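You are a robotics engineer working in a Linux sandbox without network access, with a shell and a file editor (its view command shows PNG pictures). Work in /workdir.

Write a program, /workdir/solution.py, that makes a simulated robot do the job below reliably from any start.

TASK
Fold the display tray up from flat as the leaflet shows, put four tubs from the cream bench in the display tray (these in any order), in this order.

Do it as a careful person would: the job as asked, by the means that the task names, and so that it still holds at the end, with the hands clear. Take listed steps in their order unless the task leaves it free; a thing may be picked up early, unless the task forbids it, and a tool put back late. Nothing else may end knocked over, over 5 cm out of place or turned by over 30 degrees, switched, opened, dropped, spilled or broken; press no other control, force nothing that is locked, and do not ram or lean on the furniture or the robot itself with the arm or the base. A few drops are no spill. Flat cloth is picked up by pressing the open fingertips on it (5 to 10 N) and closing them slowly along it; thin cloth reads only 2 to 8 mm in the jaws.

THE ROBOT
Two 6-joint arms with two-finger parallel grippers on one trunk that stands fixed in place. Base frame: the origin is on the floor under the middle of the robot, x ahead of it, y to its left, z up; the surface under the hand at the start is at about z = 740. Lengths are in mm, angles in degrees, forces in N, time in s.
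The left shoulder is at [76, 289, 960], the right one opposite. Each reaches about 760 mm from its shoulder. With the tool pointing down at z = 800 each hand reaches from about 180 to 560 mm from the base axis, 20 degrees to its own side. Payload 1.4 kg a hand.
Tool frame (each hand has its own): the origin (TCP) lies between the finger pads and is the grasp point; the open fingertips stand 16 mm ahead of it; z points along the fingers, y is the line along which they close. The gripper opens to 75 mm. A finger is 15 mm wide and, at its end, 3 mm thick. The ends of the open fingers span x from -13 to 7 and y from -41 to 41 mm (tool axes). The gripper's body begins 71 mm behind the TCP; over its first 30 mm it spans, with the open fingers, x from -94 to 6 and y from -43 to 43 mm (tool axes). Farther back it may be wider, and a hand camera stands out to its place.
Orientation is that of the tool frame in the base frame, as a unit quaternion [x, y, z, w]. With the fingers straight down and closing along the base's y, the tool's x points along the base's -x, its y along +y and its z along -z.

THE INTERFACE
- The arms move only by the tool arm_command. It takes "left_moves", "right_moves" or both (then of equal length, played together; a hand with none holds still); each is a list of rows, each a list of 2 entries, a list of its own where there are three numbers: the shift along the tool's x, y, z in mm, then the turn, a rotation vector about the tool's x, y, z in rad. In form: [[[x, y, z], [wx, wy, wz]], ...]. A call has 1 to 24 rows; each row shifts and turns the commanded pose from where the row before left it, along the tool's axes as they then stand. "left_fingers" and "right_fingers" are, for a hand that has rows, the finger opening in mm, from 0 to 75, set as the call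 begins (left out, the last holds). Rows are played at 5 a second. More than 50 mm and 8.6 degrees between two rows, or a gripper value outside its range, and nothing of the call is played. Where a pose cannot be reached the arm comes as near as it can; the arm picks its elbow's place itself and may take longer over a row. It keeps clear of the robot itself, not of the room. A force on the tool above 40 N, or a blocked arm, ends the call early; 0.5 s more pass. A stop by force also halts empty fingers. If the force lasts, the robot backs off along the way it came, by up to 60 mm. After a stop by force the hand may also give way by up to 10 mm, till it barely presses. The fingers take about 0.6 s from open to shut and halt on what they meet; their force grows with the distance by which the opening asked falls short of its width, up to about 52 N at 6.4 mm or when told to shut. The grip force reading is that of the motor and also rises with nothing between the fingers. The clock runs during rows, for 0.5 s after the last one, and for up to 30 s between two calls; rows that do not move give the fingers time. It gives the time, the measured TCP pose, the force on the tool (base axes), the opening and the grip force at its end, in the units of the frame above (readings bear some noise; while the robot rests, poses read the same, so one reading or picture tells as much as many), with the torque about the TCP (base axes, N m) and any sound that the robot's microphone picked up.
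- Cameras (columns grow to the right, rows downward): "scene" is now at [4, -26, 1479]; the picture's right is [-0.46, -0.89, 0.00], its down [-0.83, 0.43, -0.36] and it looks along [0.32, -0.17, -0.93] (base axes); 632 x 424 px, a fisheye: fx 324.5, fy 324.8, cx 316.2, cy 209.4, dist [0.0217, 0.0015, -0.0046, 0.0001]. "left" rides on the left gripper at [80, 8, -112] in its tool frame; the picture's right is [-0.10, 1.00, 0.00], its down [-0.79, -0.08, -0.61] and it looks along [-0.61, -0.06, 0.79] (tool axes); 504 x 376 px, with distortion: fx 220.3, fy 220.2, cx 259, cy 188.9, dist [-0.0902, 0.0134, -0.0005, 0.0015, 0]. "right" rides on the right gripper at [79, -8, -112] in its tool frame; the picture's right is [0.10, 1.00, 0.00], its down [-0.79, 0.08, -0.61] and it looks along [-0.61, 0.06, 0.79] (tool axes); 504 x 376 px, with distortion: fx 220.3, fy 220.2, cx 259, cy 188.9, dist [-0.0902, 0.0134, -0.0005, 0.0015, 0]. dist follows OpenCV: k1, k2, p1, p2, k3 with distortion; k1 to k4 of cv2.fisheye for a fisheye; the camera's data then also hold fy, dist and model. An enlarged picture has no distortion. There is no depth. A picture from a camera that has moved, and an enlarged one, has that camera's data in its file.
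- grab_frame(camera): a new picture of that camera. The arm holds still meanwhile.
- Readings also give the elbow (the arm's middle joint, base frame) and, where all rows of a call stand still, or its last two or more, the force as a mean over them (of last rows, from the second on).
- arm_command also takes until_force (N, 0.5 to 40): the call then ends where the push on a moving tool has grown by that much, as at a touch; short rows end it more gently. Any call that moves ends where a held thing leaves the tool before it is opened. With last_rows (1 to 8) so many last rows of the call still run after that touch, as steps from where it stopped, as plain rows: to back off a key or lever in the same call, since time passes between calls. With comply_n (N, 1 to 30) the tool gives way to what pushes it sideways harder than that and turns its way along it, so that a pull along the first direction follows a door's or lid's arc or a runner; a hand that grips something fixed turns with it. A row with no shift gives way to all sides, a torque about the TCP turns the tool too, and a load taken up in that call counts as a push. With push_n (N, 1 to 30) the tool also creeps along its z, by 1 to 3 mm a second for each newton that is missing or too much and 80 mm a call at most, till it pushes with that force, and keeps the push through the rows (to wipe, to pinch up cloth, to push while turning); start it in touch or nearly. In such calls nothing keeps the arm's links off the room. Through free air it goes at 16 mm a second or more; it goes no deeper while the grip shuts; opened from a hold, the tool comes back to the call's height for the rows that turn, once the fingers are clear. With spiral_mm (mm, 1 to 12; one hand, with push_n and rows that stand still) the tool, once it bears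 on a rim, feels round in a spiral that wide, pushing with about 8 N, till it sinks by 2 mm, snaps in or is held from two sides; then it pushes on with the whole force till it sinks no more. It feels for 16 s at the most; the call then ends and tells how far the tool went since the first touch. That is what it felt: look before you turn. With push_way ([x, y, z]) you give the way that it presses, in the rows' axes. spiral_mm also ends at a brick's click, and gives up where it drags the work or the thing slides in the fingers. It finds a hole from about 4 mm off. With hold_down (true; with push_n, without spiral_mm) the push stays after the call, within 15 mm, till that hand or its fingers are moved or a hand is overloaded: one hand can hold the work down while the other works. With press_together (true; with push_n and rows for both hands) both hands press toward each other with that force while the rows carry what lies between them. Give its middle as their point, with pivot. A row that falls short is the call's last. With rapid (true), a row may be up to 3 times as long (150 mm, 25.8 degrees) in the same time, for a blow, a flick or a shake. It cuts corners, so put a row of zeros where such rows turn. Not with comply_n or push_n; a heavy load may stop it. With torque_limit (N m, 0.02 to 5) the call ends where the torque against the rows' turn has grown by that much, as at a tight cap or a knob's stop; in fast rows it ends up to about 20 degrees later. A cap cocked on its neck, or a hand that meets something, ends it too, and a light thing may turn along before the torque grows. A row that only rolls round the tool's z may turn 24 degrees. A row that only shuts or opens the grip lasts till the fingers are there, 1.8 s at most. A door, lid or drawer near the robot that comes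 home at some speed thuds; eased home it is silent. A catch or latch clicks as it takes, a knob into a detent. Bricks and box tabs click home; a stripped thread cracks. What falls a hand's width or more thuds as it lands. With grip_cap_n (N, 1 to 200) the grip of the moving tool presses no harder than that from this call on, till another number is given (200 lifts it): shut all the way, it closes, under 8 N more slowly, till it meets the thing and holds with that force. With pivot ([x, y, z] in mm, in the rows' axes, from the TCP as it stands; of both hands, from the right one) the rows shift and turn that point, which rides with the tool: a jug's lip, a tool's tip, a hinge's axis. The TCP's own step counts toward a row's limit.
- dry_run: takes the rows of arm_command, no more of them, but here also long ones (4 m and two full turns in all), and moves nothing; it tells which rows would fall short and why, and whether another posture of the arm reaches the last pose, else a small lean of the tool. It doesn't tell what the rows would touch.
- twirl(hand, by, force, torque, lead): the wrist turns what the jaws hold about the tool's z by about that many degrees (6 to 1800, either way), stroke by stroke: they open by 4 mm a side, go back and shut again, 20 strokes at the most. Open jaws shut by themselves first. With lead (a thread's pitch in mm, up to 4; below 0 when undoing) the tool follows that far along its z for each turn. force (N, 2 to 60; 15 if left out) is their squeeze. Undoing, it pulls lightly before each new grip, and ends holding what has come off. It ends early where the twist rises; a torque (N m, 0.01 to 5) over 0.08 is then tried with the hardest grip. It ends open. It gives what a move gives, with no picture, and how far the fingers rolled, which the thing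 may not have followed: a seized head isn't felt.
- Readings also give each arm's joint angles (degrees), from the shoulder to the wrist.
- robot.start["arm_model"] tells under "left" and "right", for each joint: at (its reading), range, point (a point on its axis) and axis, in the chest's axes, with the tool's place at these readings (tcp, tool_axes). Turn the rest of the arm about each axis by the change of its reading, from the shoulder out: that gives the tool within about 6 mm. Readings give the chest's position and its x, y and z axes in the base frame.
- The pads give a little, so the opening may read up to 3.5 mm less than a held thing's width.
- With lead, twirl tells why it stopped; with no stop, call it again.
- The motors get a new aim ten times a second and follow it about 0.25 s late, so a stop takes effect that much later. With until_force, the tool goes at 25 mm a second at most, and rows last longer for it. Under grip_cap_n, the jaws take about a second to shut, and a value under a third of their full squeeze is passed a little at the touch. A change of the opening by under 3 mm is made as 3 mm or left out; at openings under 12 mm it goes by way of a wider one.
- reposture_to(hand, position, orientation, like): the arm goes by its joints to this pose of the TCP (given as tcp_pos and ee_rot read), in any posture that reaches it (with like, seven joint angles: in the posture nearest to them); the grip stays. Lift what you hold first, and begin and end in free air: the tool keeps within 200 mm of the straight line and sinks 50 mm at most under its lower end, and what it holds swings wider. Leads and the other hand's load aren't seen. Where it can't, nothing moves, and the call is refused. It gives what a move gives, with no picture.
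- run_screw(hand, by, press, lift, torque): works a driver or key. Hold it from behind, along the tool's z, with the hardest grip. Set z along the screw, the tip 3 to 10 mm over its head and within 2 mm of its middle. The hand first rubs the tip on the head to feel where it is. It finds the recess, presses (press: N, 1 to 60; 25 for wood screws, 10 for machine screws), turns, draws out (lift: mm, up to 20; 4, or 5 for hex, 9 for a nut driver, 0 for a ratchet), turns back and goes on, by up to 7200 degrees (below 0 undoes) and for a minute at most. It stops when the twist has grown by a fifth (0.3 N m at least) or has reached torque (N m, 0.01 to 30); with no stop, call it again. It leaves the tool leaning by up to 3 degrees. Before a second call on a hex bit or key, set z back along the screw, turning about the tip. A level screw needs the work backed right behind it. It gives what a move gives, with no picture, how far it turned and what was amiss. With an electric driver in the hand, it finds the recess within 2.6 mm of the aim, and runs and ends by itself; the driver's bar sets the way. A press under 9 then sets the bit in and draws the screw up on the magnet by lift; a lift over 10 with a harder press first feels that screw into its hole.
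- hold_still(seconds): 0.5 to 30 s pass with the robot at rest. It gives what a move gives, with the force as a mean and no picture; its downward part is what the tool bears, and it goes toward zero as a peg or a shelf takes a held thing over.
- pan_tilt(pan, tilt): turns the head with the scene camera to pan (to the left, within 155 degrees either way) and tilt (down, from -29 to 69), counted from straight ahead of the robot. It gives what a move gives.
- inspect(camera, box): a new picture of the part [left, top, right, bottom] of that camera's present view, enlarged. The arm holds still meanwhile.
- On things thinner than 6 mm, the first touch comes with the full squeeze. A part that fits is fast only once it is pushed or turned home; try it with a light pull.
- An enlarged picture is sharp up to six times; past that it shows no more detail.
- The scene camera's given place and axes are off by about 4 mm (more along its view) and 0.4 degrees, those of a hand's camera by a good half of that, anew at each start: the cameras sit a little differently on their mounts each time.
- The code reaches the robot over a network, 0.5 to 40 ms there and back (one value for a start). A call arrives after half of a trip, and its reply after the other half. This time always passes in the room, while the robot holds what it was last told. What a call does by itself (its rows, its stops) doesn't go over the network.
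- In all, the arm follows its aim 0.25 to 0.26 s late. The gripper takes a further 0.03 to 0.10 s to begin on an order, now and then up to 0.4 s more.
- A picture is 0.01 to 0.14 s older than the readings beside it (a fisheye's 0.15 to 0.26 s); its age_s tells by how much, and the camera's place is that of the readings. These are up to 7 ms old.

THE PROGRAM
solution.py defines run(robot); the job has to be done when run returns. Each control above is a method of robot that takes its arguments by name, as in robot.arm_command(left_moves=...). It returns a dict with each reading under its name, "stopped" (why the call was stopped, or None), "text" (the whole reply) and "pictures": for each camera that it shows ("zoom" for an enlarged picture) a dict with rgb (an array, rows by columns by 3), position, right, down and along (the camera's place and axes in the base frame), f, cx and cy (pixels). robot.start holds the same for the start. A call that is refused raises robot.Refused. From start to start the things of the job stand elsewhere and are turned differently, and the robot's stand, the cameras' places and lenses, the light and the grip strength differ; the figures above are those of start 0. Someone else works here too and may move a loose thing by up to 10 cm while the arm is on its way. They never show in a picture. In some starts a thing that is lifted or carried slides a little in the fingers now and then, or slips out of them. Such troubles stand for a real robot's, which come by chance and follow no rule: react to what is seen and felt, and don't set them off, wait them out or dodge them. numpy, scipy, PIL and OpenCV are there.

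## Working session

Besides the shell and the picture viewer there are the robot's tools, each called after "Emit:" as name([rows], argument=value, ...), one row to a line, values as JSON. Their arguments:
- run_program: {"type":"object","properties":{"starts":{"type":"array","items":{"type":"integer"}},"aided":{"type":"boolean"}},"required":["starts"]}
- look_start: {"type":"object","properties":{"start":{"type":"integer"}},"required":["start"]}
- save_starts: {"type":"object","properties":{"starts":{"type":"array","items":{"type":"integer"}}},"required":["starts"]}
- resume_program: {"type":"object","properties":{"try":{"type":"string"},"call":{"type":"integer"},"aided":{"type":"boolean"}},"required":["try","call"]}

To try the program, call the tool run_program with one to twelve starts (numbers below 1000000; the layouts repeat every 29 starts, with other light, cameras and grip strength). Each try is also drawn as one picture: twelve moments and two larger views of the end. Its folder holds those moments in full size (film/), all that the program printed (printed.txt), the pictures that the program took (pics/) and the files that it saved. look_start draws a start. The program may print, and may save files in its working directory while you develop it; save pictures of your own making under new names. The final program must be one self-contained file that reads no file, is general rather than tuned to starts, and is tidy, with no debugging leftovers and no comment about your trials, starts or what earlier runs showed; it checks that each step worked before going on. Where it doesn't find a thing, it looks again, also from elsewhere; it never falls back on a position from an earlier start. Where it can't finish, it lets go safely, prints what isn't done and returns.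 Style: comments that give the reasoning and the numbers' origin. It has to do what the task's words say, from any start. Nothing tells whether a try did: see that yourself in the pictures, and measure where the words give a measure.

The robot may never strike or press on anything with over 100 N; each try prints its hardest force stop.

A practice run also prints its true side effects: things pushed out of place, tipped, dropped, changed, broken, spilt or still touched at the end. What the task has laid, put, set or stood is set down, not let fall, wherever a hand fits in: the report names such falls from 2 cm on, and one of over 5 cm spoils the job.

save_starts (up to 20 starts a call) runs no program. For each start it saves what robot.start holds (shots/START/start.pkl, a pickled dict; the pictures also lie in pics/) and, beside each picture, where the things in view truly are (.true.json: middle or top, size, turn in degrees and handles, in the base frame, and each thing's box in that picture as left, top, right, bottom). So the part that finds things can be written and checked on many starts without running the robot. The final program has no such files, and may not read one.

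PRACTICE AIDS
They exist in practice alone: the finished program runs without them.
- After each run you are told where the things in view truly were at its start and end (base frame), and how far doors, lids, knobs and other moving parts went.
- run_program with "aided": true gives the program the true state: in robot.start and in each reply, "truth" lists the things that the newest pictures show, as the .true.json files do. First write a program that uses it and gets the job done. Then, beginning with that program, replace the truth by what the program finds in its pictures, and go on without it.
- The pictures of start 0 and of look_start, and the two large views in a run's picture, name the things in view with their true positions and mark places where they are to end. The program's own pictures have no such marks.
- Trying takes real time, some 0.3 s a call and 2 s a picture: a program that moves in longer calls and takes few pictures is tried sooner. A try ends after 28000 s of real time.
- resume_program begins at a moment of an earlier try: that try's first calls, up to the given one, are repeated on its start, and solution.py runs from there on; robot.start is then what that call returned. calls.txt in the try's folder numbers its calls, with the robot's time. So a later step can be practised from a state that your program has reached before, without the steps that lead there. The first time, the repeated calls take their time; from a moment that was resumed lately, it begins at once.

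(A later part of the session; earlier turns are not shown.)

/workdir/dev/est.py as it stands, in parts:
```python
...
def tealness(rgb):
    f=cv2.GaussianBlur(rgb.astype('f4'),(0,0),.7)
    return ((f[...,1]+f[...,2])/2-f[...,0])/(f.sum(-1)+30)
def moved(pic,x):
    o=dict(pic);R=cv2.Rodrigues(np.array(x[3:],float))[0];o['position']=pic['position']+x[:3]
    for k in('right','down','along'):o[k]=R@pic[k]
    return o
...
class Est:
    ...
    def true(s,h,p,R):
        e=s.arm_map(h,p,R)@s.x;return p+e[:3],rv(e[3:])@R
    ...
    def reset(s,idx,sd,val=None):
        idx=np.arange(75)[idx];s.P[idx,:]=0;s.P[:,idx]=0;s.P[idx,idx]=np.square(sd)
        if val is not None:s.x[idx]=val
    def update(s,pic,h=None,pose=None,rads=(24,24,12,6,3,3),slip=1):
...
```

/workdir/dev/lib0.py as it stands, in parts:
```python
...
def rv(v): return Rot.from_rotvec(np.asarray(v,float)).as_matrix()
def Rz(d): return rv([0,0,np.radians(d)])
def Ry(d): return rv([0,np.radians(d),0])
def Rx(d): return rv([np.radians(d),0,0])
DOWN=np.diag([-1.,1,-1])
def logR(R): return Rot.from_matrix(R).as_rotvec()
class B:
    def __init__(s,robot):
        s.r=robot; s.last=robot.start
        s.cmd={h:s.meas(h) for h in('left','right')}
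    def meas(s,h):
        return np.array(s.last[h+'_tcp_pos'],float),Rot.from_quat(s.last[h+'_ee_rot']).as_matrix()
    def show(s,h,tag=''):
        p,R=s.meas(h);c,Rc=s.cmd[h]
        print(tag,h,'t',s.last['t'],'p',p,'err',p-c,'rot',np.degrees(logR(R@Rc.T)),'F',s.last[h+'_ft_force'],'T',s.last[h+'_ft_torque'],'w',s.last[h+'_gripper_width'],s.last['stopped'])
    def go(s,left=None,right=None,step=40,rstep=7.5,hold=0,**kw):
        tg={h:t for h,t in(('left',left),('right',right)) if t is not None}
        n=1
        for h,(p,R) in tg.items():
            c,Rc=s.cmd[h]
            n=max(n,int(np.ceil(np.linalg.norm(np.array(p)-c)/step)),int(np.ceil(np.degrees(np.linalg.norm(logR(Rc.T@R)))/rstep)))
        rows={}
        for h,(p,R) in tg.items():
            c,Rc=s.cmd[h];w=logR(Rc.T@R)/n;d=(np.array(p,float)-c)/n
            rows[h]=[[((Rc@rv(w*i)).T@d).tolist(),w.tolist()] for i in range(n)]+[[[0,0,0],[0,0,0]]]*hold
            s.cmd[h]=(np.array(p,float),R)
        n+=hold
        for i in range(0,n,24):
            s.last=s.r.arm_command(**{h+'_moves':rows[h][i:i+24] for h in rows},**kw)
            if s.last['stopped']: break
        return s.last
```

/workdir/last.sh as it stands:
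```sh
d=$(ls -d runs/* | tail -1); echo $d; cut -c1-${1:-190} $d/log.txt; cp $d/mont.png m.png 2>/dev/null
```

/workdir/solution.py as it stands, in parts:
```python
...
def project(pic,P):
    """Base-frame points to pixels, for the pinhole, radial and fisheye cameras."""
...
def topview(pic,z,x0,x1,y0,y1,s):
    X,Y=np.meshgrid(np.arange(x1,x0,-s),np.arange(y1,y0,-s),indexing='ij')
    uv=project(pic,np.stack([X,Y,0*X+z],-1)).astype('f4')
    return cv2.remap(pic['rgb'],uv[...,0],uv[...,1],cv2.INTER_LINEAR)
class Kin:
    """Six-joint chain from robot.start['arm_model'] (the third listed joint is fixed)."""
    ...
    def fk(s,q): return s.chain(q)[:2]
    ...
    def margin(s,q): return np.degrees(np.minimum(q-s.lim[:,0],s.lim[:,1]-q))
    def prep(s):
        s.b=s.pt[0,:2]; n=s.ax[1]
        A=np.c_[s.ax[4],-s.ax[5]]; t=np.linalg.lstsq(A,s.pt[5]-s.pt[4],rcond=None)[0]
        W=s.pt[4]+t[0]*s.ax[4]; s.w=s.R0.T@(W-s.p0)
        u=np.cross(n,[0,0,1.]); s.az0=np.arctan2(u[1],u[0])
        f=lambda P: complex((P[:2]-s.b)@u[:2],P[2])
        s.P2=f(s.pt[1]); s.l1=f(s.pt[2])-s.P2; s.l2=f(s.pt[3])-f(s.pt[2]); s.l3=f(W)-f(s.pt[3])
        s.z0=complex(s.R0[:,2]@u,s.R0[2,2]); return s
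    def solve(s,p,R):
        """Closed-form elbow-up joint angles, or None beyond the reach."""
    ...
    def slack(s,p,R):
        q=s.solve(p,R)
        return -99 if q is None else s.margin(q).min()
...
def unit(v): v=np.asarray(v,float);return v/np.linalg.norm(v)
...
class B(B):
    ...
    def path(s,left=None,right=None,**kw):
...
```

View /workdir/m.png

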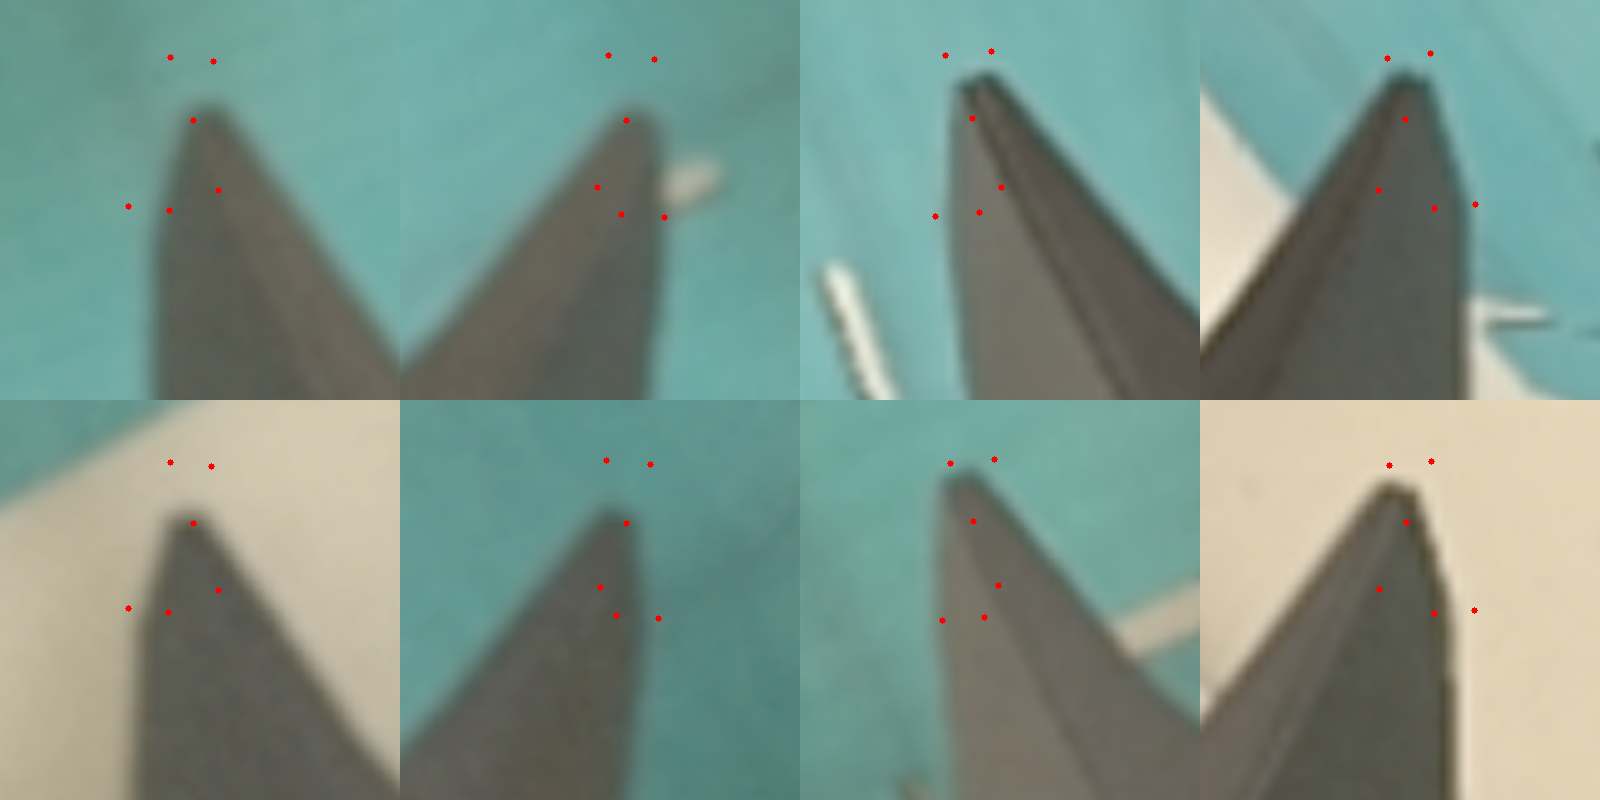

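```bash
cd /workdir; cat > dev/core.py <<'E'
HANDS=('left','right');SIDE={'left':1,'right':-1}
def toolR(z,y):
    z=unit(z);y=np.asarray(y,float);y=unit(y-z*(y@z));return np.c_[np.cross(y,z),y,z]
def angle(A,B): return np.degrees(np.linalg.norm(logR(A.T@B)))
TIP=np.array([6.,1.2,16.])
def find_tips(pic,guess):
    "the two fingertips (dark on a lighter ground) near their expected pixels"
    g=cv2.GaussianBlur(pic['rgb'][...,1].astype('f4'),(0,0),.8);k=pic['f']/150;out=[]
    for u,v in guess:
        x0,y0=max(int(u-9*k),0),max(int(v-9*k),0);roi=g[y0:int(v+14*k),x0:int(u+9*k)]
        bg=np.percentile(roi[:int(3*k)],20);fg=np.percentile(roi[-int(4*k):],15)
        if bg<fg+35:return None
        n,lab,st,_=cv2.connectedComponentsWithStats((roi<(bg+fg)/2).astype('u1'))
        j=1+st[1:,4].argmax();ys,xs=np.nonzero(lab==j);top=ys.min()
        if top<2:return None
        band=ys<top+1.5*k;out.append([x0+xs[band].mean(),y0+top-.5])
    return np.array(out)
class Bot:
    def __init__(s,robot,model=None):
        s.r=robot;s.last=robot.start;m=model or robot.start['arm_model'];s.model=m
        s.K={h:Kin(m[h],np.array([0,0,960.])).prep() for h in HANDS};s.E=Est(s.K)
        s.cmd={h:s.meas(h) for h in HANDS};s.ims=[]
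    def meas(s,h): return np.array(s.last[h+'_tcp_pos'],float),Rot.from_quat(s.last[h+'_ee_rot']).as_matrix()
    def force(s,h): return np.array(s.last[h+'_ft_force'],float)
    def width(s,h): return s.last[h+'_gripper_width']
    def rows(s,paths,**kw):
        "plays commanded poses, one a row"
        rows={}
        for h,L in paths.items():
            c,Rc=s.cmd[h];rows[h]=[]
            for p,R in L:
                rows[h].append([(Rc.T@(p-c)).tolist(),logR(Rc.T@R).tolist()]);c,Rc=np.array(p,float),R
            s.cmd[h]=(c,Rc)
        n=max(map(len,rows.values()))
        for h in rows: rows[h]+=[[[0,0,0],[0,0,0]]]*(n-len(rows[h]))
        for i in range(0,n,24):
            s.last=s.r.arm_command(**{h+'_moves':rows[h][i:i+24] for h in rows},**kw)
            if s.last['stopped'] or 'out of reach' in s.last['text']:
                log('!!',s.last['stopped'],[l for l in s.last['text'].split('\n') if 'reach' in l])
                for h in rows:s.cmd[h]=s.meas(h)
                return False
        return True
    def line(s,h,poses,step=30,rstep=7):
        out=[];c,Rc=s.cmd[h]
        for p,R in poses:
            n=max(1,int(np.ceil(max(np.linalg.norm(p-c)/step,angle(Rc,R)/rstep))));w=logR(Rc.T@R)
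            out+=[(c+(p-c)*i/n,Rc@rv(w*i/n)) for i in range(1,n+1)];c,Rc=p,R
        return out
    def go(s,step=30,rstep=7,hold=0,**kw):
        "straight moves through true poses; a hand takes one pose or a list"
        paths={}
        for h in HANDS:
            L=kw.pop(h,None)
            if L is None:continue
            L=[s.E.aim(h,*t) for t in (L if isinstance(L,list) else [L])]
            for t in L:
                if s.K[h].slack(*t)<0: log('SLACK',h,s.K[h].slack(*t),s.K[h].solve(*t))
            paths[h]=s.line(h,L,step,rstep);paths[h]+=paths[h][-1:]*hold
        return s.rows(paths,**kw)
    def stay(s,h,n=1,**kw): return s.rows({h:[s.cmd[h]]*n},**kw)
    def swing(s,**kw):
        "joint-space moves to true poses"
        paths={}
        for h in HANDS:
            t=kw.pop(h,None)
            if t is None:continue
            t=s.E.aim(h,np.array(t[0],float),t[1]);k=s.K[h];q0=k.solve(*s.cmd[h]);q1=k.solve(*t)
            assert q1 is not None,(h,'far');assert k.margin(q1).min()>0,(h,np.degrees(q1))
            P=[k.fk(q0+(q1-q0)*u) for u in np.linspace(0,1,11)]
            n=max(1,*[int(np.ceil(10*max(np.linalg.norm(a[0]-b[0])/42,angle(a[1],b[1])/7.5))) for a,b in zip(P,P[1:])])
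            paths[h]=[k.fk(q0+(q1-q0)*i/n) for i in range(1,n)]+[t]
        return s.rows(paths,**kw)
    def frame(s):
        t=s.E.x[Est.TRAY];s.c=np.array([t[0],t[1],740.]);s.Q=Rz(np.degrees(t[2]))
    def T(s,*v): return s.c+s.Q@np.array(v,float)
    def tip(s,P,R,y=0,x=0):
        R=s.Q@R;return s.T(*P)-R@[x,y,16],R
    def where(s,h,y=0,x=0):
        p,R=s.E.true(h,*s.meas(h));return s.Q.T@(p+R@[x,y,16]-s.c)
    def look(s,h,**kw):
        r=s.r.grab_frame(camera=h);pic=r['pictures'][h];res=s.E.update(pic,h,s.meas(h),**kw);s.frame()
        log('look',h,res,s.c[:2],round(np.degrees(s.E.x[56]),1),np.degrees(s.E.x[57:69]).round().astype(int) if s.E.x[57:69].any() else '');return res
    def hand_cam(s,h):
        p,R=s.meas(h);C=R@MOUNT[h]
        return dict(position=p+R@[79.5,8*SIDE[h],-112],right=C[:,0],down=C[:,1],along=C[:,2],f=220.3,cx=259,cy=188.9)
    def zoom(s,c,P,half):
        pic=s.scene if c=='scene' else s.hand_cam(c)
        W,H=(632,424) if c=='scene' else (504,376)
        u,v=project(pic,P);h=np.clip(half*pic['f']/np.linalg.norm(P-pic['position']),20,H/2-1)
        u=np.clip(u,h,W-h);v=np.clip(v,h,H-h)
        s.seen=s.r.inspect(camera=c,box=[int(u-h),int(v-h),int(u+h),int(v+h)]);return s.seen['pictures']['zoom']
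    def see_tips(s,h):
        p,R=s.meas(h);w=s.width(h)/2;pic=s.zoom(h,p+R@[6,0,16],54);E=s.E
        P=np.array([p+R@(TIP*[1,g,1]+[0,g*w,0]) for g in(1,-1)]);idx=np.arange(75)[E.ARM[h]][18:];C=np.kron(np.eye(2),R@MOUNT[h])
        f=lambda m:project(moved(pic,C@m),P).ravel()
        m=E.x[idx];uv=find_tips(pic,f(m).reshape(2,2))
        if uv is None:log('no tips');return False
        J=np.zeros((4,75));J[:,idx]=np.array([(f(m+d)-f(m))/1e-4 for d in np.eye(6)*1e-4]).T
        G=E.P@J.T@np.linalg.inv(J@E.P@J.T+np.eye(4)*(.12*pic['f']/150)**2);E.x=E.x+G@(uv.ravel()-f(m));E.P=E.P-G@J@E.P
        log('tips',h,uv.ravel()-f(m),uv.ravel()-f(E.x[idx]),E.x[idx[:3]]);s.frame();return True
    def find_flat(s):
        s.scene=s.r.grab_frame(camera='scene')['pictures']['scene']
        top=topview(s.scene,742,100,900,-550,550,2);m=(tealness(top)>.1).astype('u1')
        n,lab,st,_=cv2.connectedComponentsWithStats(cv2.morphologyEx(m,cv2.MORPH_CLOSE,np.ones((3,3))));j=1+st[1:,4].argmax()
        P=np.array([900,550])-2.*np.argwhere(lab==j);c=P.mean(0);v=np.linalg.eigh(np.cov(P.T))[1][:,1];v=v*-np.sign(v[1])
        s.E.reset(slice(54,57),[15,15,.1],[*c,np.arctan2(v[1],v[0])]);s.frame()
        res=s.E.update(s.zoom('scene',s.c,235),rads=(16,12,6,3,3));s.frame();log('flat',len(P)*4,res,s.c,np.degrees(s.E.x[56]))
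    def calibrate(s):
        s.last=s.r.pan_tilt(pan=0,tilt=60)
        s.park={h:(np.array([230,430*SIDE[h],980.]),DOWN) for h in HANDS}
        s.swing(**s.park,left_fingers=75,right_fingers=75);s.find_flat()
        for h in HANDS:
            g=SIDE[h]
            for i,(dx,dy,z,yaw,tx,ty) in enumerate([(-70,60,150,0,0,0),(-30,90,110,-70,-20,0),(-100,60,100,-50,0,-25),(0,30,110,45,-20,-10)]):
                P=s.c+[dx,dy*g,z];R=Rx(tx*g)@Ry(ty)@Rz(yaw*g)@DOWN
                while s.K[h].slack(P,R)<4:P=P+10*unit([*(np.array([250,200*g])-P[:2]),0])
                s.swing(**{h:(P,R)});s.stay(h)
                if i==0:s.see_tips(h)
                s.look(h)
            s.swing(**{h:(P+[-40,200*g,90],DOWN)})
    # development aids
    def show(s,h,tag='',y=0):
        p,R=s.meas(h);c,Rc=s.cmd[h]
        extra=[l for l in s.last['text'].split('\n') if not l.startswith(('t:','left_','right_','chest','head','left joints','right joints'))]
        log(tag,h[0],'tip',s.where(h,y),'err',s.Q.T@(p-c),'F',s.Q.T@s.force(h),'w',s.width(h),s.last['stopped'] or '',extra or '')
    def snap(s,tag,P,cams=('scene',),half=90):
        tr={}
        for c in cams:
            pic=s.zoom(c,P,half if c!='scene' else max(half,130));tr.update({t['name']:t for t in s.seen.get('truth',[])})
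            im=cv2.resize(pic['rgb'],(360,360),interpolation=cv2.INTER_AREA)[...,::-1]
            im=((im/255.)**.8*255).astype('u1').copy();cv2.putText(im,tag,(4,18),0,.6,(0,0,255),2);s.ims.append(im)
        I=s.ims+[s.ims[0]*0]*(-len(s.ims)%4)
        cv2.imwrite('mont.png',np.vstack([np.hstack(I[i:i+4]) for i in range(0,len(I),4)]))
        t=tr.get('display tray')
        log('SNAP',tag,t and (t['centre'],t['yaw'],t['tilt']),{k[13:]:t['now'] for k,t in tr.items() if abs(t.get('now',0))>.6})
        return tr
    def save(s,name):
        pickle.dump({k:v for k,v in s.__dict__.items() if k not in('r','K','E','ims','seen','last')}|{'_x':s.E.x,'_P':s.E.P},open(name+'.state','wb'));log('SAVE',name,'call',s.r.n)
class Count:
    def __init__(s,r,n=0):s.r=r;s.start=r.start;s.n=n;s.Refused=r.Refused
    def __getattr__(s,k):
        f=getattr(s.r,k)
        def g(**kw):s.n+=1;return f(**kw)
        return g
def restore(robot,blob,n):
    import base64,zlib
    d=pickle.loads(zlib.decompress(base64.b64decode(blob)));b=Bot.__new__(Bot);b.r=Count(robot,n);b.ims=[]
    b.K={h:Kin(d['model'][h],np.array([0,0,960.])).prep() for h in HANDS};b.E=Est(b.K);b.E.x=d.pop('_x');b.E.P=d.pop('_P');b.__dict__.update(d)
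    b.last=robot.start
    if 'left_tcp_pos' not in b.last:b.last=b.r.hold_still(seconds=.5)
    return b
LOG=open('log.txt','w')
def log(*a): print(*a,file=LOG,flush=True)
E
python3 - <<'E'
s=open('/workdir/dev/lib0.py').read();open('/workdir/dev/lib0.py','w').write(s[:s.index('class B:')])
E
cat > mk.py <<'E'
# python3 mk.py EXP [RUN STATE] : builds solution.py, with a saved state for resume_program
import sys,base64,zlib,re,os
s=''.join(open(f'dev/{f}.py').read() for f in('lib0','cam','kin','est','core','steps') if os.path.exists(f'dev/{f}.py'))
if len(sys.argv)>2:
    n=int(re.search(r'SAVE %s call (\d+)'%sys.argv[3],open(f'runs/{sys.argv[2]}/log.txt').read())[1]);print('resume at call',n)
    s+='BLOB=%r\nNCALL=%d\n'%(base64.b64encode(zlib.compress(open(f'runs/{sys.argv[2]}/{sys.argv[3]}.state','rb').read())),n)
open('solution.py','w').write(s+open(f'dev/{sys.argv[1]}.py').read())
E
cat > dev/e6.py <<'E'
def run(robot):
    b=Bot(Count(robot));b.calibrate()
    RL=toolR([.6,0,-1],[-1,0,0])
    t=np.radians(20);RR=toolR([0,np.sin(t),-np.cos(t)],[0,-1,0])
    y=37.5;X=60
    b.swing(left=b.tip([-60,20,120],RL),right=b.tip([X,-134,120],RR,y),left_fingers=0)
    b.go(left=b.tip([-60,20,10],RL),right=b.tip([X,-134,15],RR,y));b.show('left');b.show('right',y=y)
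    b.stay('left',6,push_n=15,hold_down=True,push_way=(b.cmd['left'][1].T@[0,0,-1]).tolist());b.show('left','press')
    b.E.reset(slice(54,57),[3,3,.02]);b.look('right');b.show('right',y=y);b.show('left')
    b.save('held')
    for z in (8,4,2,0,-2):
        b.go(right=b.tip([X,-134,z],RR,y));b.show('right',f'z{z}',y)
    V=b.T(X,-110,10);C=('right',)
    b.snap('down',V,C,50)
    for Y in (-126,-120,-114):
        b.go(right=b.tip([X,Y,z],RR,y));b.show('right',f'y{Y}',y)
    b.snap('push',V,C,50)
    for a in (3,6,10,20,40,60,90):
        r=33;a_=np.radians(a)
        b.go(right=b.tip([X,-81.5-r*np.cos(a_),z+44*np.sin(a_)],RR,y),step=3);b.show('right',f'a{a}',y)
        if a>3:b.snap(f'a{a}',V,C,60)
E
python3 mk.py e6
```

```text
(no output)
```

Emit:
run_program(starts=[24], aided=true)

```text
start 24: the program ran to its end; ended at 57 s after 59 calls; force stops 0; side effects: tub tray is still touched; picture: runs/011_start24/film.png
truly, at the start (base frame, mm): display tray middle [403.0, 10.0, 741.0], turned -101.0 degrees; tub middle [495.0, 258.0, 780.0], turned -127.0 degrees; display tray inside top [407.0, 9.0, 743.0], turned -101.0 degrees; tub middle [494.0, -277.0, 780.0], turned -63.0 degrees; tub middle [329.0, 260.0, 780.0], turned -120.0 degrees; tub middle [326.0, -283.0, 780.0], turned -83.0 degrees; display tray left front ear middle [325.0, 150.0, 741.0], turned to 0.0 degrees (shut 90.0, open 0.0); display tray left inner wall middle [436.0, 173.0, 741.0], turned to 0.0 degrees (shut 90.0, open 0.0); display tray left wall top middle [431.0, 147.0, 741.0], turned to 0.0 degrees (shut 90.0, open 0.0); display tray left outer wall middle [425.0, 120.0, 741.0], turned to 0.0 degrees (shut 90.0, open 0.0); display tray right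 front ear middle [277.0, -88.0, 741.0], turned to 0.0 degrees (shut 90.0, open 0.0); display tray right wall top middle [375.0, -127.0, 741.0], turned to 0.0 degrees (shut 90.0, open 0.0); display tray right outer wall middle [381.0, -100.0, 741.0], turned to 0.0 degrees (shut 90.0, open 0.0); display tray right inner wall middle [370.0, -153.0, 741.0], turned to 0.0 degrees (shut 90.0, open 0.0); display tray front wall middle [299.0, 31.0, 741.0], turned to 0.0 degrees (shut 90.0, open 0.0); display tray left back ear middle [529.0, 108.0, 741.0], turned to 0.0 degrees (shut 90.0, open 0.0)
truly, at the end (base frame, mm): display tray middle [404.0, 3.0, 741.0], turned -100.0 degrees; tub middle [495.0, 258.0, 780.0], turned -127.0 degrees; display tray inside top [408.0, 2.0, 743.0], turned -100.0 degrees; tub middle [494.0, -277.0, 780.0], turned -63.0 degrees; tub middle [329.0, 260.0, 780.0], turned -120.0 degrees; display tray left outer wall middle [423.0, 113.0, 741.0], turned to 0.0 degrees (shut 90.0, open 0.0); display tray left wall top middle [428.0, 140.0, 742.0], turned to -0.0 degrees (shut 90.0, open 0.0); display tray front wall middle [300.0, 20.0, 742.0], turned to 0.5 degrees (shut 90.0, open 0.0); display tray left back ear middle [527.0, 105.0, 742.0], turned to 0.0 degrees (shut 90.0, open 0.0); display tray left inner wall middle [432.0, 167.0, 742.0], turned to -0.0 degrees (shut 90.0, open 0.0); display tray right outer wall middle [385.0, -108.0, 742.0], turned to 0.1 degrees (shut 90.0, open 0.0); display tray right front ear middle [280.0, -100.0, 742.0], turned to 0.2 degrees (shut 90.0, open 0.0); display tray back wall middle [508.0, -15.0, 742.0], turned to 0.1 degrees (shut 90.0, open 0.0); display tray right wall top middle [380.0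, -135.0, 742.0], turned to -0.0 degrees (shut 90.0, open 0.0); display tray left front ear middle [322.0, 140.0, 742.0], turned to 0.0 degrees (shut 90.0, open 0.0); display tray right inner wall middle [376.0, -162.0, 742.0], turned to -0.0 degrees (shut 90.0, open 0.0)
truly, parts that move: display tray left front ear turns from 90 (shut) to 0 (open) degrees: 0 at the start, 0 to 0 on the way, 0 at the end; display tray left inner wall turns from 90 (shut) to 0 (open) degrees: 0 at the start, 0 to 0 on the way, -0 at the end; display tray left wall top turns from 90 (shut) to 0 (open) degrees: 0 at the start, 0 to 0 on the way, -0 at the end; display tray left outer wall turns from 90 (shut) to 0 (open) degrees: 0 at the start, 0 to 0 on the way, 0 at the end; display tray right front ear turns from 90 (shut) to 0 (open) degrees: 0 at the start, 0 to 0.2 on the way, 0.2 at the end; display tray right wall top turns from 90 (shut) to 0 (open) degrees: 0 at the start, 0 to 0 on the way, -0 at the end; display tray right outer wall turns from 90 (shut) to 0 (open) degrees: 0 at the start, 0 to 0.2 on the way, 0.1 at the end; display tray right inner wall turns from 90 (shut) to 0 (open) degrees: 0 at the start, 0 to 0 on the way, -0 at the end
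```

```bash
cd /workdir; sh last.sh
```

```text
runs/011_start24
flat 80924 (216, 218) [405.6   3.9 740. ] -101.68475114001254
tips left [ 8.8  3.5 -0.5  3.8] [-0.2 -0.1 -0.  -0.1] [-1.  -1.6  5.1]
look left (168, 202) [404.2   5.5] -101.5 
look left (149, 176) [403.6   5. ] -101.5 
look left (158, 188) [402.4   6.5] -101.4 
look left (138, 154) [402.5   7.1] -101.4 
tips right [-1.5  1.9 -5.9  3.4] [ 0.  -0.2  0.   0.1] [ 0.9 -1.   2.3]
look right (169, 205) [404.1   8.4] -101.3 
look right (145, 192) [406.1  10.9] -101.0 
look right (148, 188) [407.1  11.8] -100.9 
look right (128, 149) [407.2  12. ] -100.9 
 l tip [-59.8  19.5  13.1] err [ 0.3 -0.3  3.1] F [-0.1 -0.5  1.2] w 0.0  
 r tip [  64.2 -137.2   16.3] err [ 4.1 -2.8  1.1] F [0.  0.  1.6] w 75.0  
press l tip [-54.   19.6   3.3] err [ 5.4 -0.3 -7.1] F [-6.1 -1.4 17.1] w 0.0  
look right (115, 166) [407.1  10.2] -100.7 
 r tip [  56.7 -136.5   15.1] err [ 0.4 -1.5  0.1] F [ 0.4 -0.2  0.7] w 75.0  
 l tip [-56.8  19.4   3.4] err [ 5.4 -0.3 -7.1] F [-6.1 -1.3 17.1] w 0.0  
SAVE held call 36
z8 r tip [  60.8 -136.7    9.9] err [ 1.1 -2.4  1.7] F [-0.7 -0.2  1.5] w 75.0  
z4 r tip [  59.9 -136.3    6.1] err [ 0.3 -2.   1.9] F [ 0.7 -0.2  2.9] w 75.0  
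z2 r tip [  59.7 -136.1    3.5] err [ 0.  -1.8  1.3] F [ 1.3 -1.1  3.3] w 75.0  
z0 r tip [  60.  -136.2    3.1] err [ 0.3 -1.8  2.9] F [ 0.2 -1.9  7.8] w 75.0  
z-2 r tip [  60.1 -136.4    2.4] err [ 0.4 -2.   4.2] F [-0.6 -1.9 12. ] w 74.8  
SNAP down ([402.0, 6.0, 741.0], -101.0, 0) {}
y-126 r tip [  60.3 -135.3    2. ] err [ 0.6 -8.3  3.3] F [ 1.1 -6.1 16.2] w 75.0  
y-120 r tip [  60.2 -134.7    2.2] err [  0.5 -13.    2.8] F [-0.2 -9.3 16.9] w 75.0  
y-114 r tip [  60.2 -134.3    1.8] err [  0.7 -18.    1.8] F [  0.2 -10.   19.4] w 75.0  
SNAP push ([402.0, 6.0, 741.0], -101.0, 0) {}
a3 r tip [  60.  -134.2    2.1] err [  0.6 -17.5  -0.3] F [-3.5 -7.8 16.1] w 75.0  
a6 r tip [  59.9 -133.8    2.6] err [  0.4 -17.3  -2.1] F [-4.3 -6.8 10.9] w 75.0  
SNAP a6 ([402.0, 6.0, 741.0], -101.0, 0) {}
a10 r tip [  61.9 -126.8    3.6] err [  2.3 -11.4  -3.3] F [-1.6 -2.4  2. ] w 75.0  
SNAP a10 ([402.0, 5.0, 741.0], -101.0, 0) {}
a20 r tip [  62.9 -116.3   10.3] err [ 3.1 -3.5 -3. ] F [-1.   0.1 -3. ] w 75.0  
SNAP a20 ([404.0, 3.0, 741.0], -100.0, 0) {}
a40 r tip [  58.4 -107.8   23.1] err [-1.1 -0.9 -3.4] F [-0.3 -0.8 -2. ] w 75.0  
SNAP a40 ([404.0, 3.0, 741.0], -100.0, 0) {}
a60 r tip [  58.3 -100.7   32.1] err [-1.3 -2.6 -4. ] F [-1.7 -0.8 -2.6] w 75.0  
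SNAP a60 ([404.0, 3.0, 741.0], -100.0, 0) {}
a90 r tip [ 59.6 -81.7  39.6] err [ 0.1 -0.4 -2.2] F [-0.2 -1.1 -1.8] w 75.0  
SNAP a90 ([404.0, 3.0, 741.0], -100.0, 0) {}
```

View /workdir/m.png

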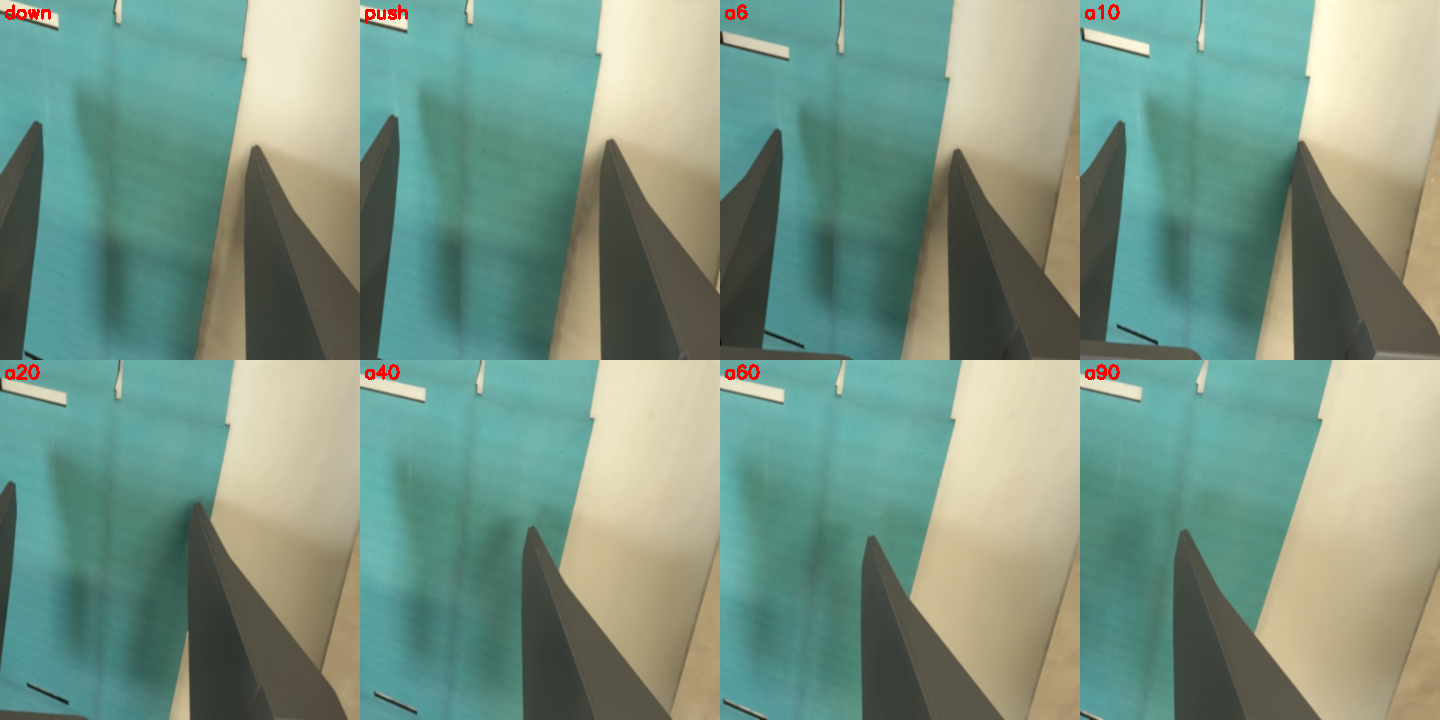

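```bash
cd /workdir; cat > dev/e6.py <<'E'
def run(robot):
    b=Bot(Count(robot));b.calibrate();b.save('cal')
    scoop(b)
def scoop(b):
    RL=toolR([.3,0,-1],[0,1,0])
    t=np.radians(10);RR=toolR([0,np.sin(t),-np.cos(t)],[0,-1,0])
    y=37.5;X=0
    b.swing(left=b.tip([X,45,120],RL),right=b.tip([X,-132,120],RR,y),left_fingers=0)
    b.go(left=b.tip([X,45,10],RL),right=b.tip([X,-132,15],RR,y));b.show('left');b.show('right',y=y)
    b.stay('left',6,push_n=20,hold_down=True,push_way=(b.cmd['left'][1].T@[0,0,-1]).tolist());b.show('left','press')
    b.E.reset(slice(54,57),[3,3,.02]);b.look('right');b.show('right',y=y);b.show('left')
    b.save('held')
    for z in (8,4,2,1):
        b.go(right=b.tip([X,-132,z],RR,y));b.show('right',f'z{z}',y)
    V=b.T(X,-110,10);C=('right',)
    b.snap('down',V,C,50)
    for Y in (-124,-116,-108):
        b.go(right=b.tip([X,Y,z],RR,y));b.show('right',f'y{Y}',y)
    b.snap('push',V,C,50)
    for a in (3,6,10,15,20,40,60,90):
        r=27;a_=np.radians(a)
        b.go(right=b.tip([X,-81.5-r*np.cos(a_),z+44*np.sin(a_)],RR,y),step=3);b.show('right',f'a{a}',y)
        if a>6:b.snap(f'a{a}',V,C,60)
E
python3 mk.py e6
```

```text
(no output)
```

Emit:
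run_program(starts=[24], aided=true)

```text
start 24: the program ran to its end; ended at 57 s after 59 calls; force stops 0; side effects: tub tray is still touched; picture: runs/012_start24/film.png
truly, at the start (base frame, mm): display tray middle [403.0, 10.0, 741.0], turned -101.0 degrees; tub middle [495.0, 258.0, 780.0], turned -127.0 degrees; display tray inside top [407.0, 9.0, 743.0], turned -101.0 degrees; tub middle [494.0, -277.0, 780.0], turned -63.0 degrees; tub middle [329.0, 260.0, 780.0], turned -120.0 degrees; tub middle [326.0, -283.0, 780.0], turned -83.0 degrees; display tray left front ear middle [325.0, 150.0, 741.0], turned to 0.0 degrees (shut 90.0, open 0.0); display tray left inner wall middle [436.0, 173.0, 741.0], turned to 0.0 degrees (shut 90.0, open 0.0); display tray left wall top middle [431.0, 147.0, 741.0], turned to 0.0 degrees (shut 90.0, open 0.0); display tray left outer wall middle [425.0, 120.0, 741.0], turned to 0.0 degrees (shut 90.0, open 0.0); display tray right front ear middle [277.0, -88.0, 741.0], turned to 0.0 degrees (shut 90.0, open 0.0); display tray right wall top middle [375.0, -127.0, 741.0], turned to 0.0 degrees (shut 90.0, open 0.0); display tray right outer wall middle [381.0, -100.0, 741.0], turned to 0.0 degrees (shut 90.0, open 0.0); display tray right inner wall middle [370.0, -153.0, 741.0], turned to 0.0 degrees (shut 90.0, open 0.0); display tray front wall middle [299.0, 31.0, 741.0], turned to 0.0 degrees (shut 90.0, open 0.0); display tray left back ear middle [529.0, 108.0, 741.0], turned to 0.0 degrees (shut 90.0, open 0.0)
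truly, at the end (base frame, mm): display tray middle [403.0, 10.0, 741.0], turned -101.0 degrees; tub middle [495.0, 258.0, 780.0], turned -127.0 degrees; display tray inside top [407.0, 9.0, 743.0], turned -101.0 degrees; tub middle [494.0, -277.0, 780.0], turned -63.0 degrees; tub middle [329.0, 260.0, 780.0], turned -120.0 degrees; display tray front wall middle [299.0, 31.0, 741.0], turned to -0.0 degrees (shut 90.0, open 0.0); display tray back wall middle [507.0, -11.0, 741.0], turned to 0.0 degrees (shut 90.0, open 0.0); display tray left outer wall middle [425.0, 120.0, 741.0], turned to 0.0 degrees (shut 90.0, open 0.0); display tray left front ear middle [325.0, 150.0, 742.0], turned to 0.0 degrees (shut 90.0, open 0.0); display tray right front ear middle [277.0, -88.0, 742.0], turned to 0.0 degrees (shut 90.0, open 0.0); display tray right outer wall middle [381.0, -100.0, 741.0], turned to 0.0 degrees (shut 90.0, open 0.0); display tray left back ear middle [529.0, 108.0, 741.0], turned to 0.0 degrees (shut 90.0, open 0.0); display tray right back ear middle [481.0, -130.0, 741.0], turned to 0.0 degrees (shut 90.0, open 0.0); display tray left wall top middle [431.0, 147.0, 742.0], turned to -0.0 degrees (shut 90.0, open 0.0); display tray right wall top middle [375.0, -127.0, 742.0], turned to -0.0 degrees (shut 90.0, open 0.0); display tray left inner wall middle [436.0, 173.0, 742.0], turned to -0.0 degrees (shut 90.0, open 0.0)
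truly, parts that move: display tray left front ear turns from 90 (shut) to 0 (open) degrees: 0 at the start, 0 to 0 on the way, 0 at the end; display tray left inner wall turns from 90 (shut) to 0 (open) degrees: 0 at the start, 0 to 0 on the way, -0 at the end; display tray left wall top turns from 90 (shut) to 0 (open) degrees: 0 at the start, 0 to 0 on the way, -0 at the end; display tray left outer wall turns from 90 (shut) to 0 (open) degrees: 0 at the start, 0 to 0 on the way, 0 at the end; display tray right front ear turns from 90 (shut) to 0 (open) degrees: 0 at the start, 0 to 0 on the way, 0 at the end; display tray right wall top turns from 90 (shut) to 0 (open) degrees: 0 at the start, 0 to 0 on the way, -0 at the end; display tray right outer wall turns from 90 (shut) to 0 (open) degrees: 0 at the start, 0 to 0 on the way, 0 at the end; display tray right inner wall turns from 90 (shut) to 0 (open) degrees: 0 at the start, 0 to 0 on the way, 0 at the end
```

```bash
cd /workdir; sh last.sh | tail -n +12
```

```text
look right (126, 149) [407.3  11.7] -100.9 
SAVE cal call 32
!! None ['left hand out of reach, approached as far as the arm can: row 9 (row 9: the arm would meet the other arm; short by 5.0 mm and 2.0 degrees)']
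 l tip [ 1.7 45.2 12.3] err [1.9 0.2 2.2] F [-2.1 -5.2  0.8] w 0.0  
 r tip [   1.3 -130.3   14.1] err [ 1.2  1.7 -1. ] F [ 2.8 -0.4  0.7] w 75.0  
!! None ["left hand out of reach, approached as far as the arm can: row 3 (row 3: the arm would meet the robot's body; short by 0.0 mm and 0.0 degrees)"]
press l tip [ 2.9 47.1  7.5] err [0. 0. 0.] F [-2.5 -2.3 14.6] w 0.0  ["left hand out of reach, approached as far as the arm can: row 3 (row 3: the arm would meet the robot's body; short by 
look right (72, 130) [406.9  13.6] -100.8 
 r tip [   5.  -128.9   10. ] err [ 0.7  1.9 -2. ] F [-1.6  0.7  0.9] w 75.0  ["left hand out of reach, approached as far as the arm can: row 3 (row 3: the arm would meet the robot's body; s
 l tip [ 5.4 48.2  7.4] err [0. 0. 0.] F [-2.5 -2.3 14.6] w 0.0  ["left hand out of reach, approached as far as the arm can: row 3 (row 3: the arm would meet the robot's body; short by 0.0 m
SAVE held call 36
z8 r tip [   1.1 -129.     8.4] err [0.9 2.9 0.5] F [-1.   0.7  1.1] w 75.0  
z4 r tip [   1.8 -129.1    4.7] err [1.6 2.8 0.8] F [0.1 0.3 1.9] w 75.0  
z2 r tip [   1.4 -129.6    2.8] err [1.2 2.3 0.9] F [ 0.5 -0.6  4.6] w 75.0  
z1 r tip [   1.6 -129.7    2.6] err [1.4 2.2 1.7] F [-3.2  0.6  8.7] w 74.8  
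SNAP down ([403.0, 10.0, 741.0], -101.0, 0) {}
y-124 r tip [   2.4 -126.5    2.6] err [ 2.3 -2.2  1.4] F [ 2.8 -4.   5.5] w 75.0  
!! None ['right hand out of reach, approached as far as the arm can: row 1 (row 1: the arm would meet the other arm; short by 5.0 mm and 0.0 degrees)']
y-116 r tip [   2.4 -126.1    2.5] err [0. 0. 0.] F [ 4.4 -5.2  5.7] w 75.0  ['right hand out of reach, approached as far as the arm can: row 1 (row 1: the arm would meet the other arm; shor
!! None ['right hand out of reach, approached as far as the arm can: row 1 (row 1: the arm would meet the other arm; short by 19.0 mm and 1.0 degrees)']
y-108 r tip [   2.4 -126.2    2.7] err [0. 0. 0.] F [ 3.6 -5.1  5.8] w 75.0  ['right hand out of reach, approached as far as the arm can: row 1 (row 1: the arm would meet the other arm; shor
SNAP push ([403.0, 10.0, 741.0], -101.0, 0) {}
!! None ['right hand out of reach, approached as far as the arm can: row 3 (row 3: the arm would meet the other arm; short by 3.0 mm and 0.0 degrees)']
a3 r tip [   2.4 -126.2    2.5] err [0. 0. 0.] F [ 4.3 -5.1  5.4] w 75.0  ['right hand out of reach, approached as far as the arm can: row 3 (row 3: the arm would meet the other arm; short b
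!! None ['right hand out of reach, approached as far as the arm can: row 1 (row 1: the arm would meet the other arm; short by 3.0 mm and 0.0 degrees)']
a6 r tip [   2.4 -126.2    2.5] err [0. 0. 0.] F [ 4.  -5.1  6. ] w 75.0  ['right hand out of reach, approached as far as the arm can: row 1 (row 1: the arm would meet the other arm; short b
!! None ['right hand out of reach, approached as far as the arm can: row 5 (row 5: the arm would meet the other arm; short by 3.0 mm and 0.0 degrees)']
a10 r tip [   2.4 -126.2    2.5] err [0. 0. 0.] F [ 3.4 -4.4  4.8] w 75.0  ['right hand out of reach, approached as far as the arm can: row 5 (row 5: the arm would meet the other arm; short 
SNAP a10 ([403.0, 10.0, 741.0], -101.0, 0) {}
!! None ['right hand out of reach, approached as far as the arm can: row 2 (row 2: the arm would meet the other arm; short by 3.0 mm and 0.0 degrees)']
a15 r tip [   2.4 -126.2    2.5] err [0. 0. 0.] F [ 2.  -5.6  4.7] w 75.0  ['right hand out of reach, approached as far as the arm can: row 2 (row 2: the arm would meet the other arm; short 
SNAP a15 ([403.0, 10.0, 741.0], -101.0, 0) {}
!! None ['right hand out of reach, approached as far as the arm can: row 7 (row 7: the arm would meet the other arm; short by 4.0 mm and 0.0 degrees)']
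a20 r tip [   2.4 -126.2    2.6] err [0. 0. 0.] F [ 2.6 -4.9  5.7] w 75.0  ['right hand out of reach, approached as far as the arm can: row 7 (row 7: the arm would meet the other arm; short 
SNAP a20 ([403.0, 10.0, 741.0], -101.0, 0) {}
!! None ['right hand out of reach, approached as far as the arm can: row 3 (row 3: the arm would meet the other arm; short by 3.0 mm and 0.0 degrees)']
a40 r tip [   2.4 -126.2    2.6] err [0. 0. 0.] F [ 3.5 -5.1  5.5] w 75.0  ['right hand out of reach, approached as far as the arm can: row 3 (row 3: the arm would meet the other arm; short 
SNAP a40 ([403.0, 10.0, 741.0], -101.0, 0) {}
!! None ['right hand out of reach, approached as far as the arm can: row 4 (row 4: the arm would meet the other arm; short by 3.0 mm and 0.0 degrees)']
a60 r tip [   2.4 -126.2    2.6] err [0. 0. 0.] F [ 2.3 -3.4  5.2] w 75.0  ['right hand out of reach, approached as far as the arm can: row 4 (row 4: the arm would meet the other arm; short 
SNAP a60 ([403.0, 10.0, 741.0], -101.0, 0) {}
!! None ['right hand out of reach, approached as far as the arm can: row 2 (row 2: the arm would meet the other arm; short by 3.0 mm and 0.0 degrees)']
a90 r tip [   2.4 -126.2    2.6] err [0. 0. 0.] F [ 2.7 -3.5  5.2] w 75.0  ['right hand out of reach, approached as far as the arm can: row 2 (row 2: the arm would meet the other arm; short 
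SNAP a90 ([403.0, 10.0, 741.0], -101.0, 0) {}
```

View /workdir/m.png

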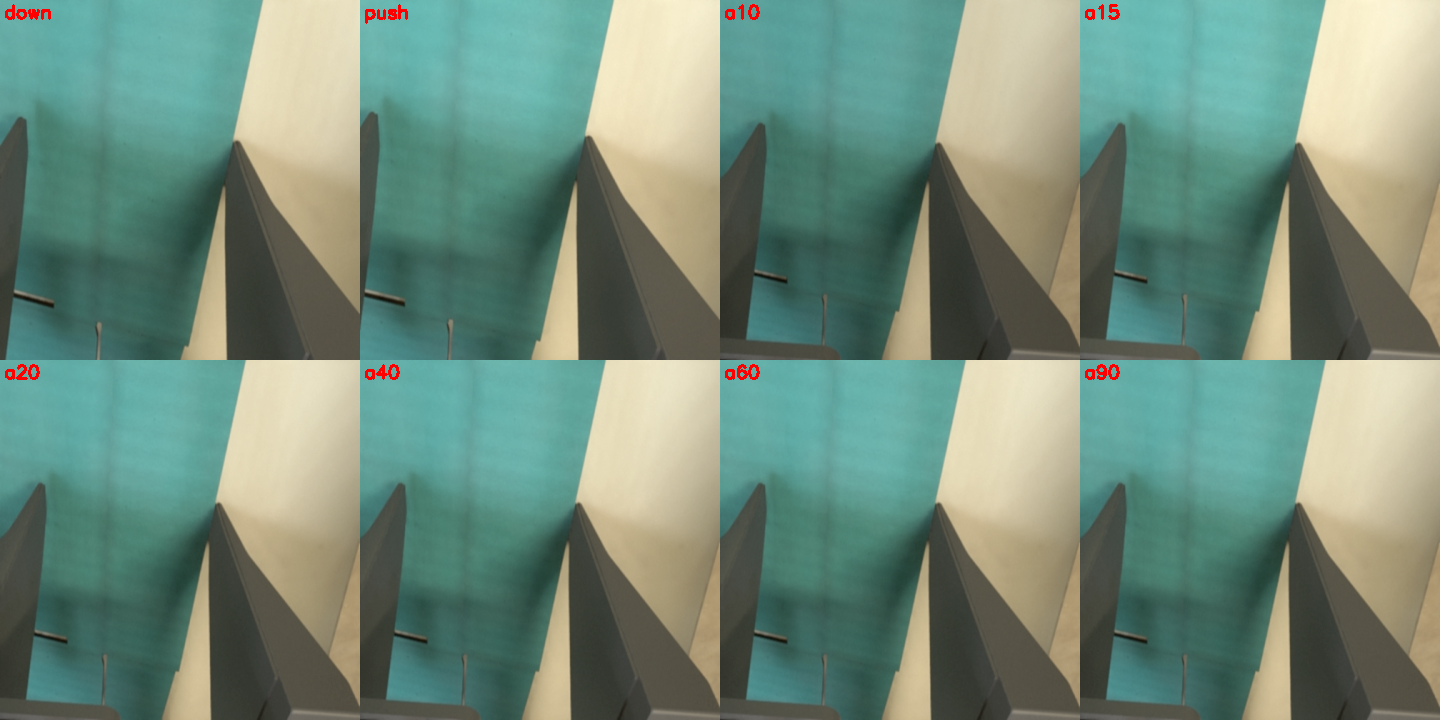

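```bash
cd /workdir
cat > dev/e7.py <<'E'
def run(robot):
    b=restore(robot,BLOB,NCALL)
    RL=toolR([1,0,-.6],[0,1,0])
    if RL[2,0]<0: RL=toolR([1,0,-.6],[0,-1,0])
    R0=toolR([0,0,-1],[0,-1,0]);X=50;RR=Rx(4.5)@R0
    b.swing(left=b.tip([-170,-105,120],RL),right=b.tip([X,-133,100],RR,35),right_fingers=70)
    b.go(right=b.tip([X,-133,15],RR,35));b.look('right')
    b.save('over')
    V=b.T(X,-100,15);C=('left',)
    for z in (6,2,0,-2):
        b.go(right=b.tip([X,-133,z],RR,35));b.show('right',f'z{z}',35)
    b.snap('down',V,('left','right'),50)
    for w in (64,60,56):
        b.stay('right',1,right_fingers=w);b.show('right',f'w{w} '+str(b.last['right_grip_force']),b.width('right')/2)
    b.snap('close',V,('left','right'),50)
    p,R=b.E.true('right',*b.cmd['right']);P=b.Q.T@(p+R@[0,-28,16]-b.c)
    for a,w in ((0,56),(-5,53),(-10,53),(-20,50),(-30,45),(-30,35),(-20,25),(-10,15)):
        b.go(right=b.tip(P,Rx(a)@R0,-w/2),right_fingers=w,rstep=3);b.show('right',f'a{a} '+str(b.last['right_grip_force']),w/2)
        b.snap(f'a{a} w{w}',V,C,50)
E
python3 mk.py e7 012_start24 cal
```

```text
resume at call 32
```

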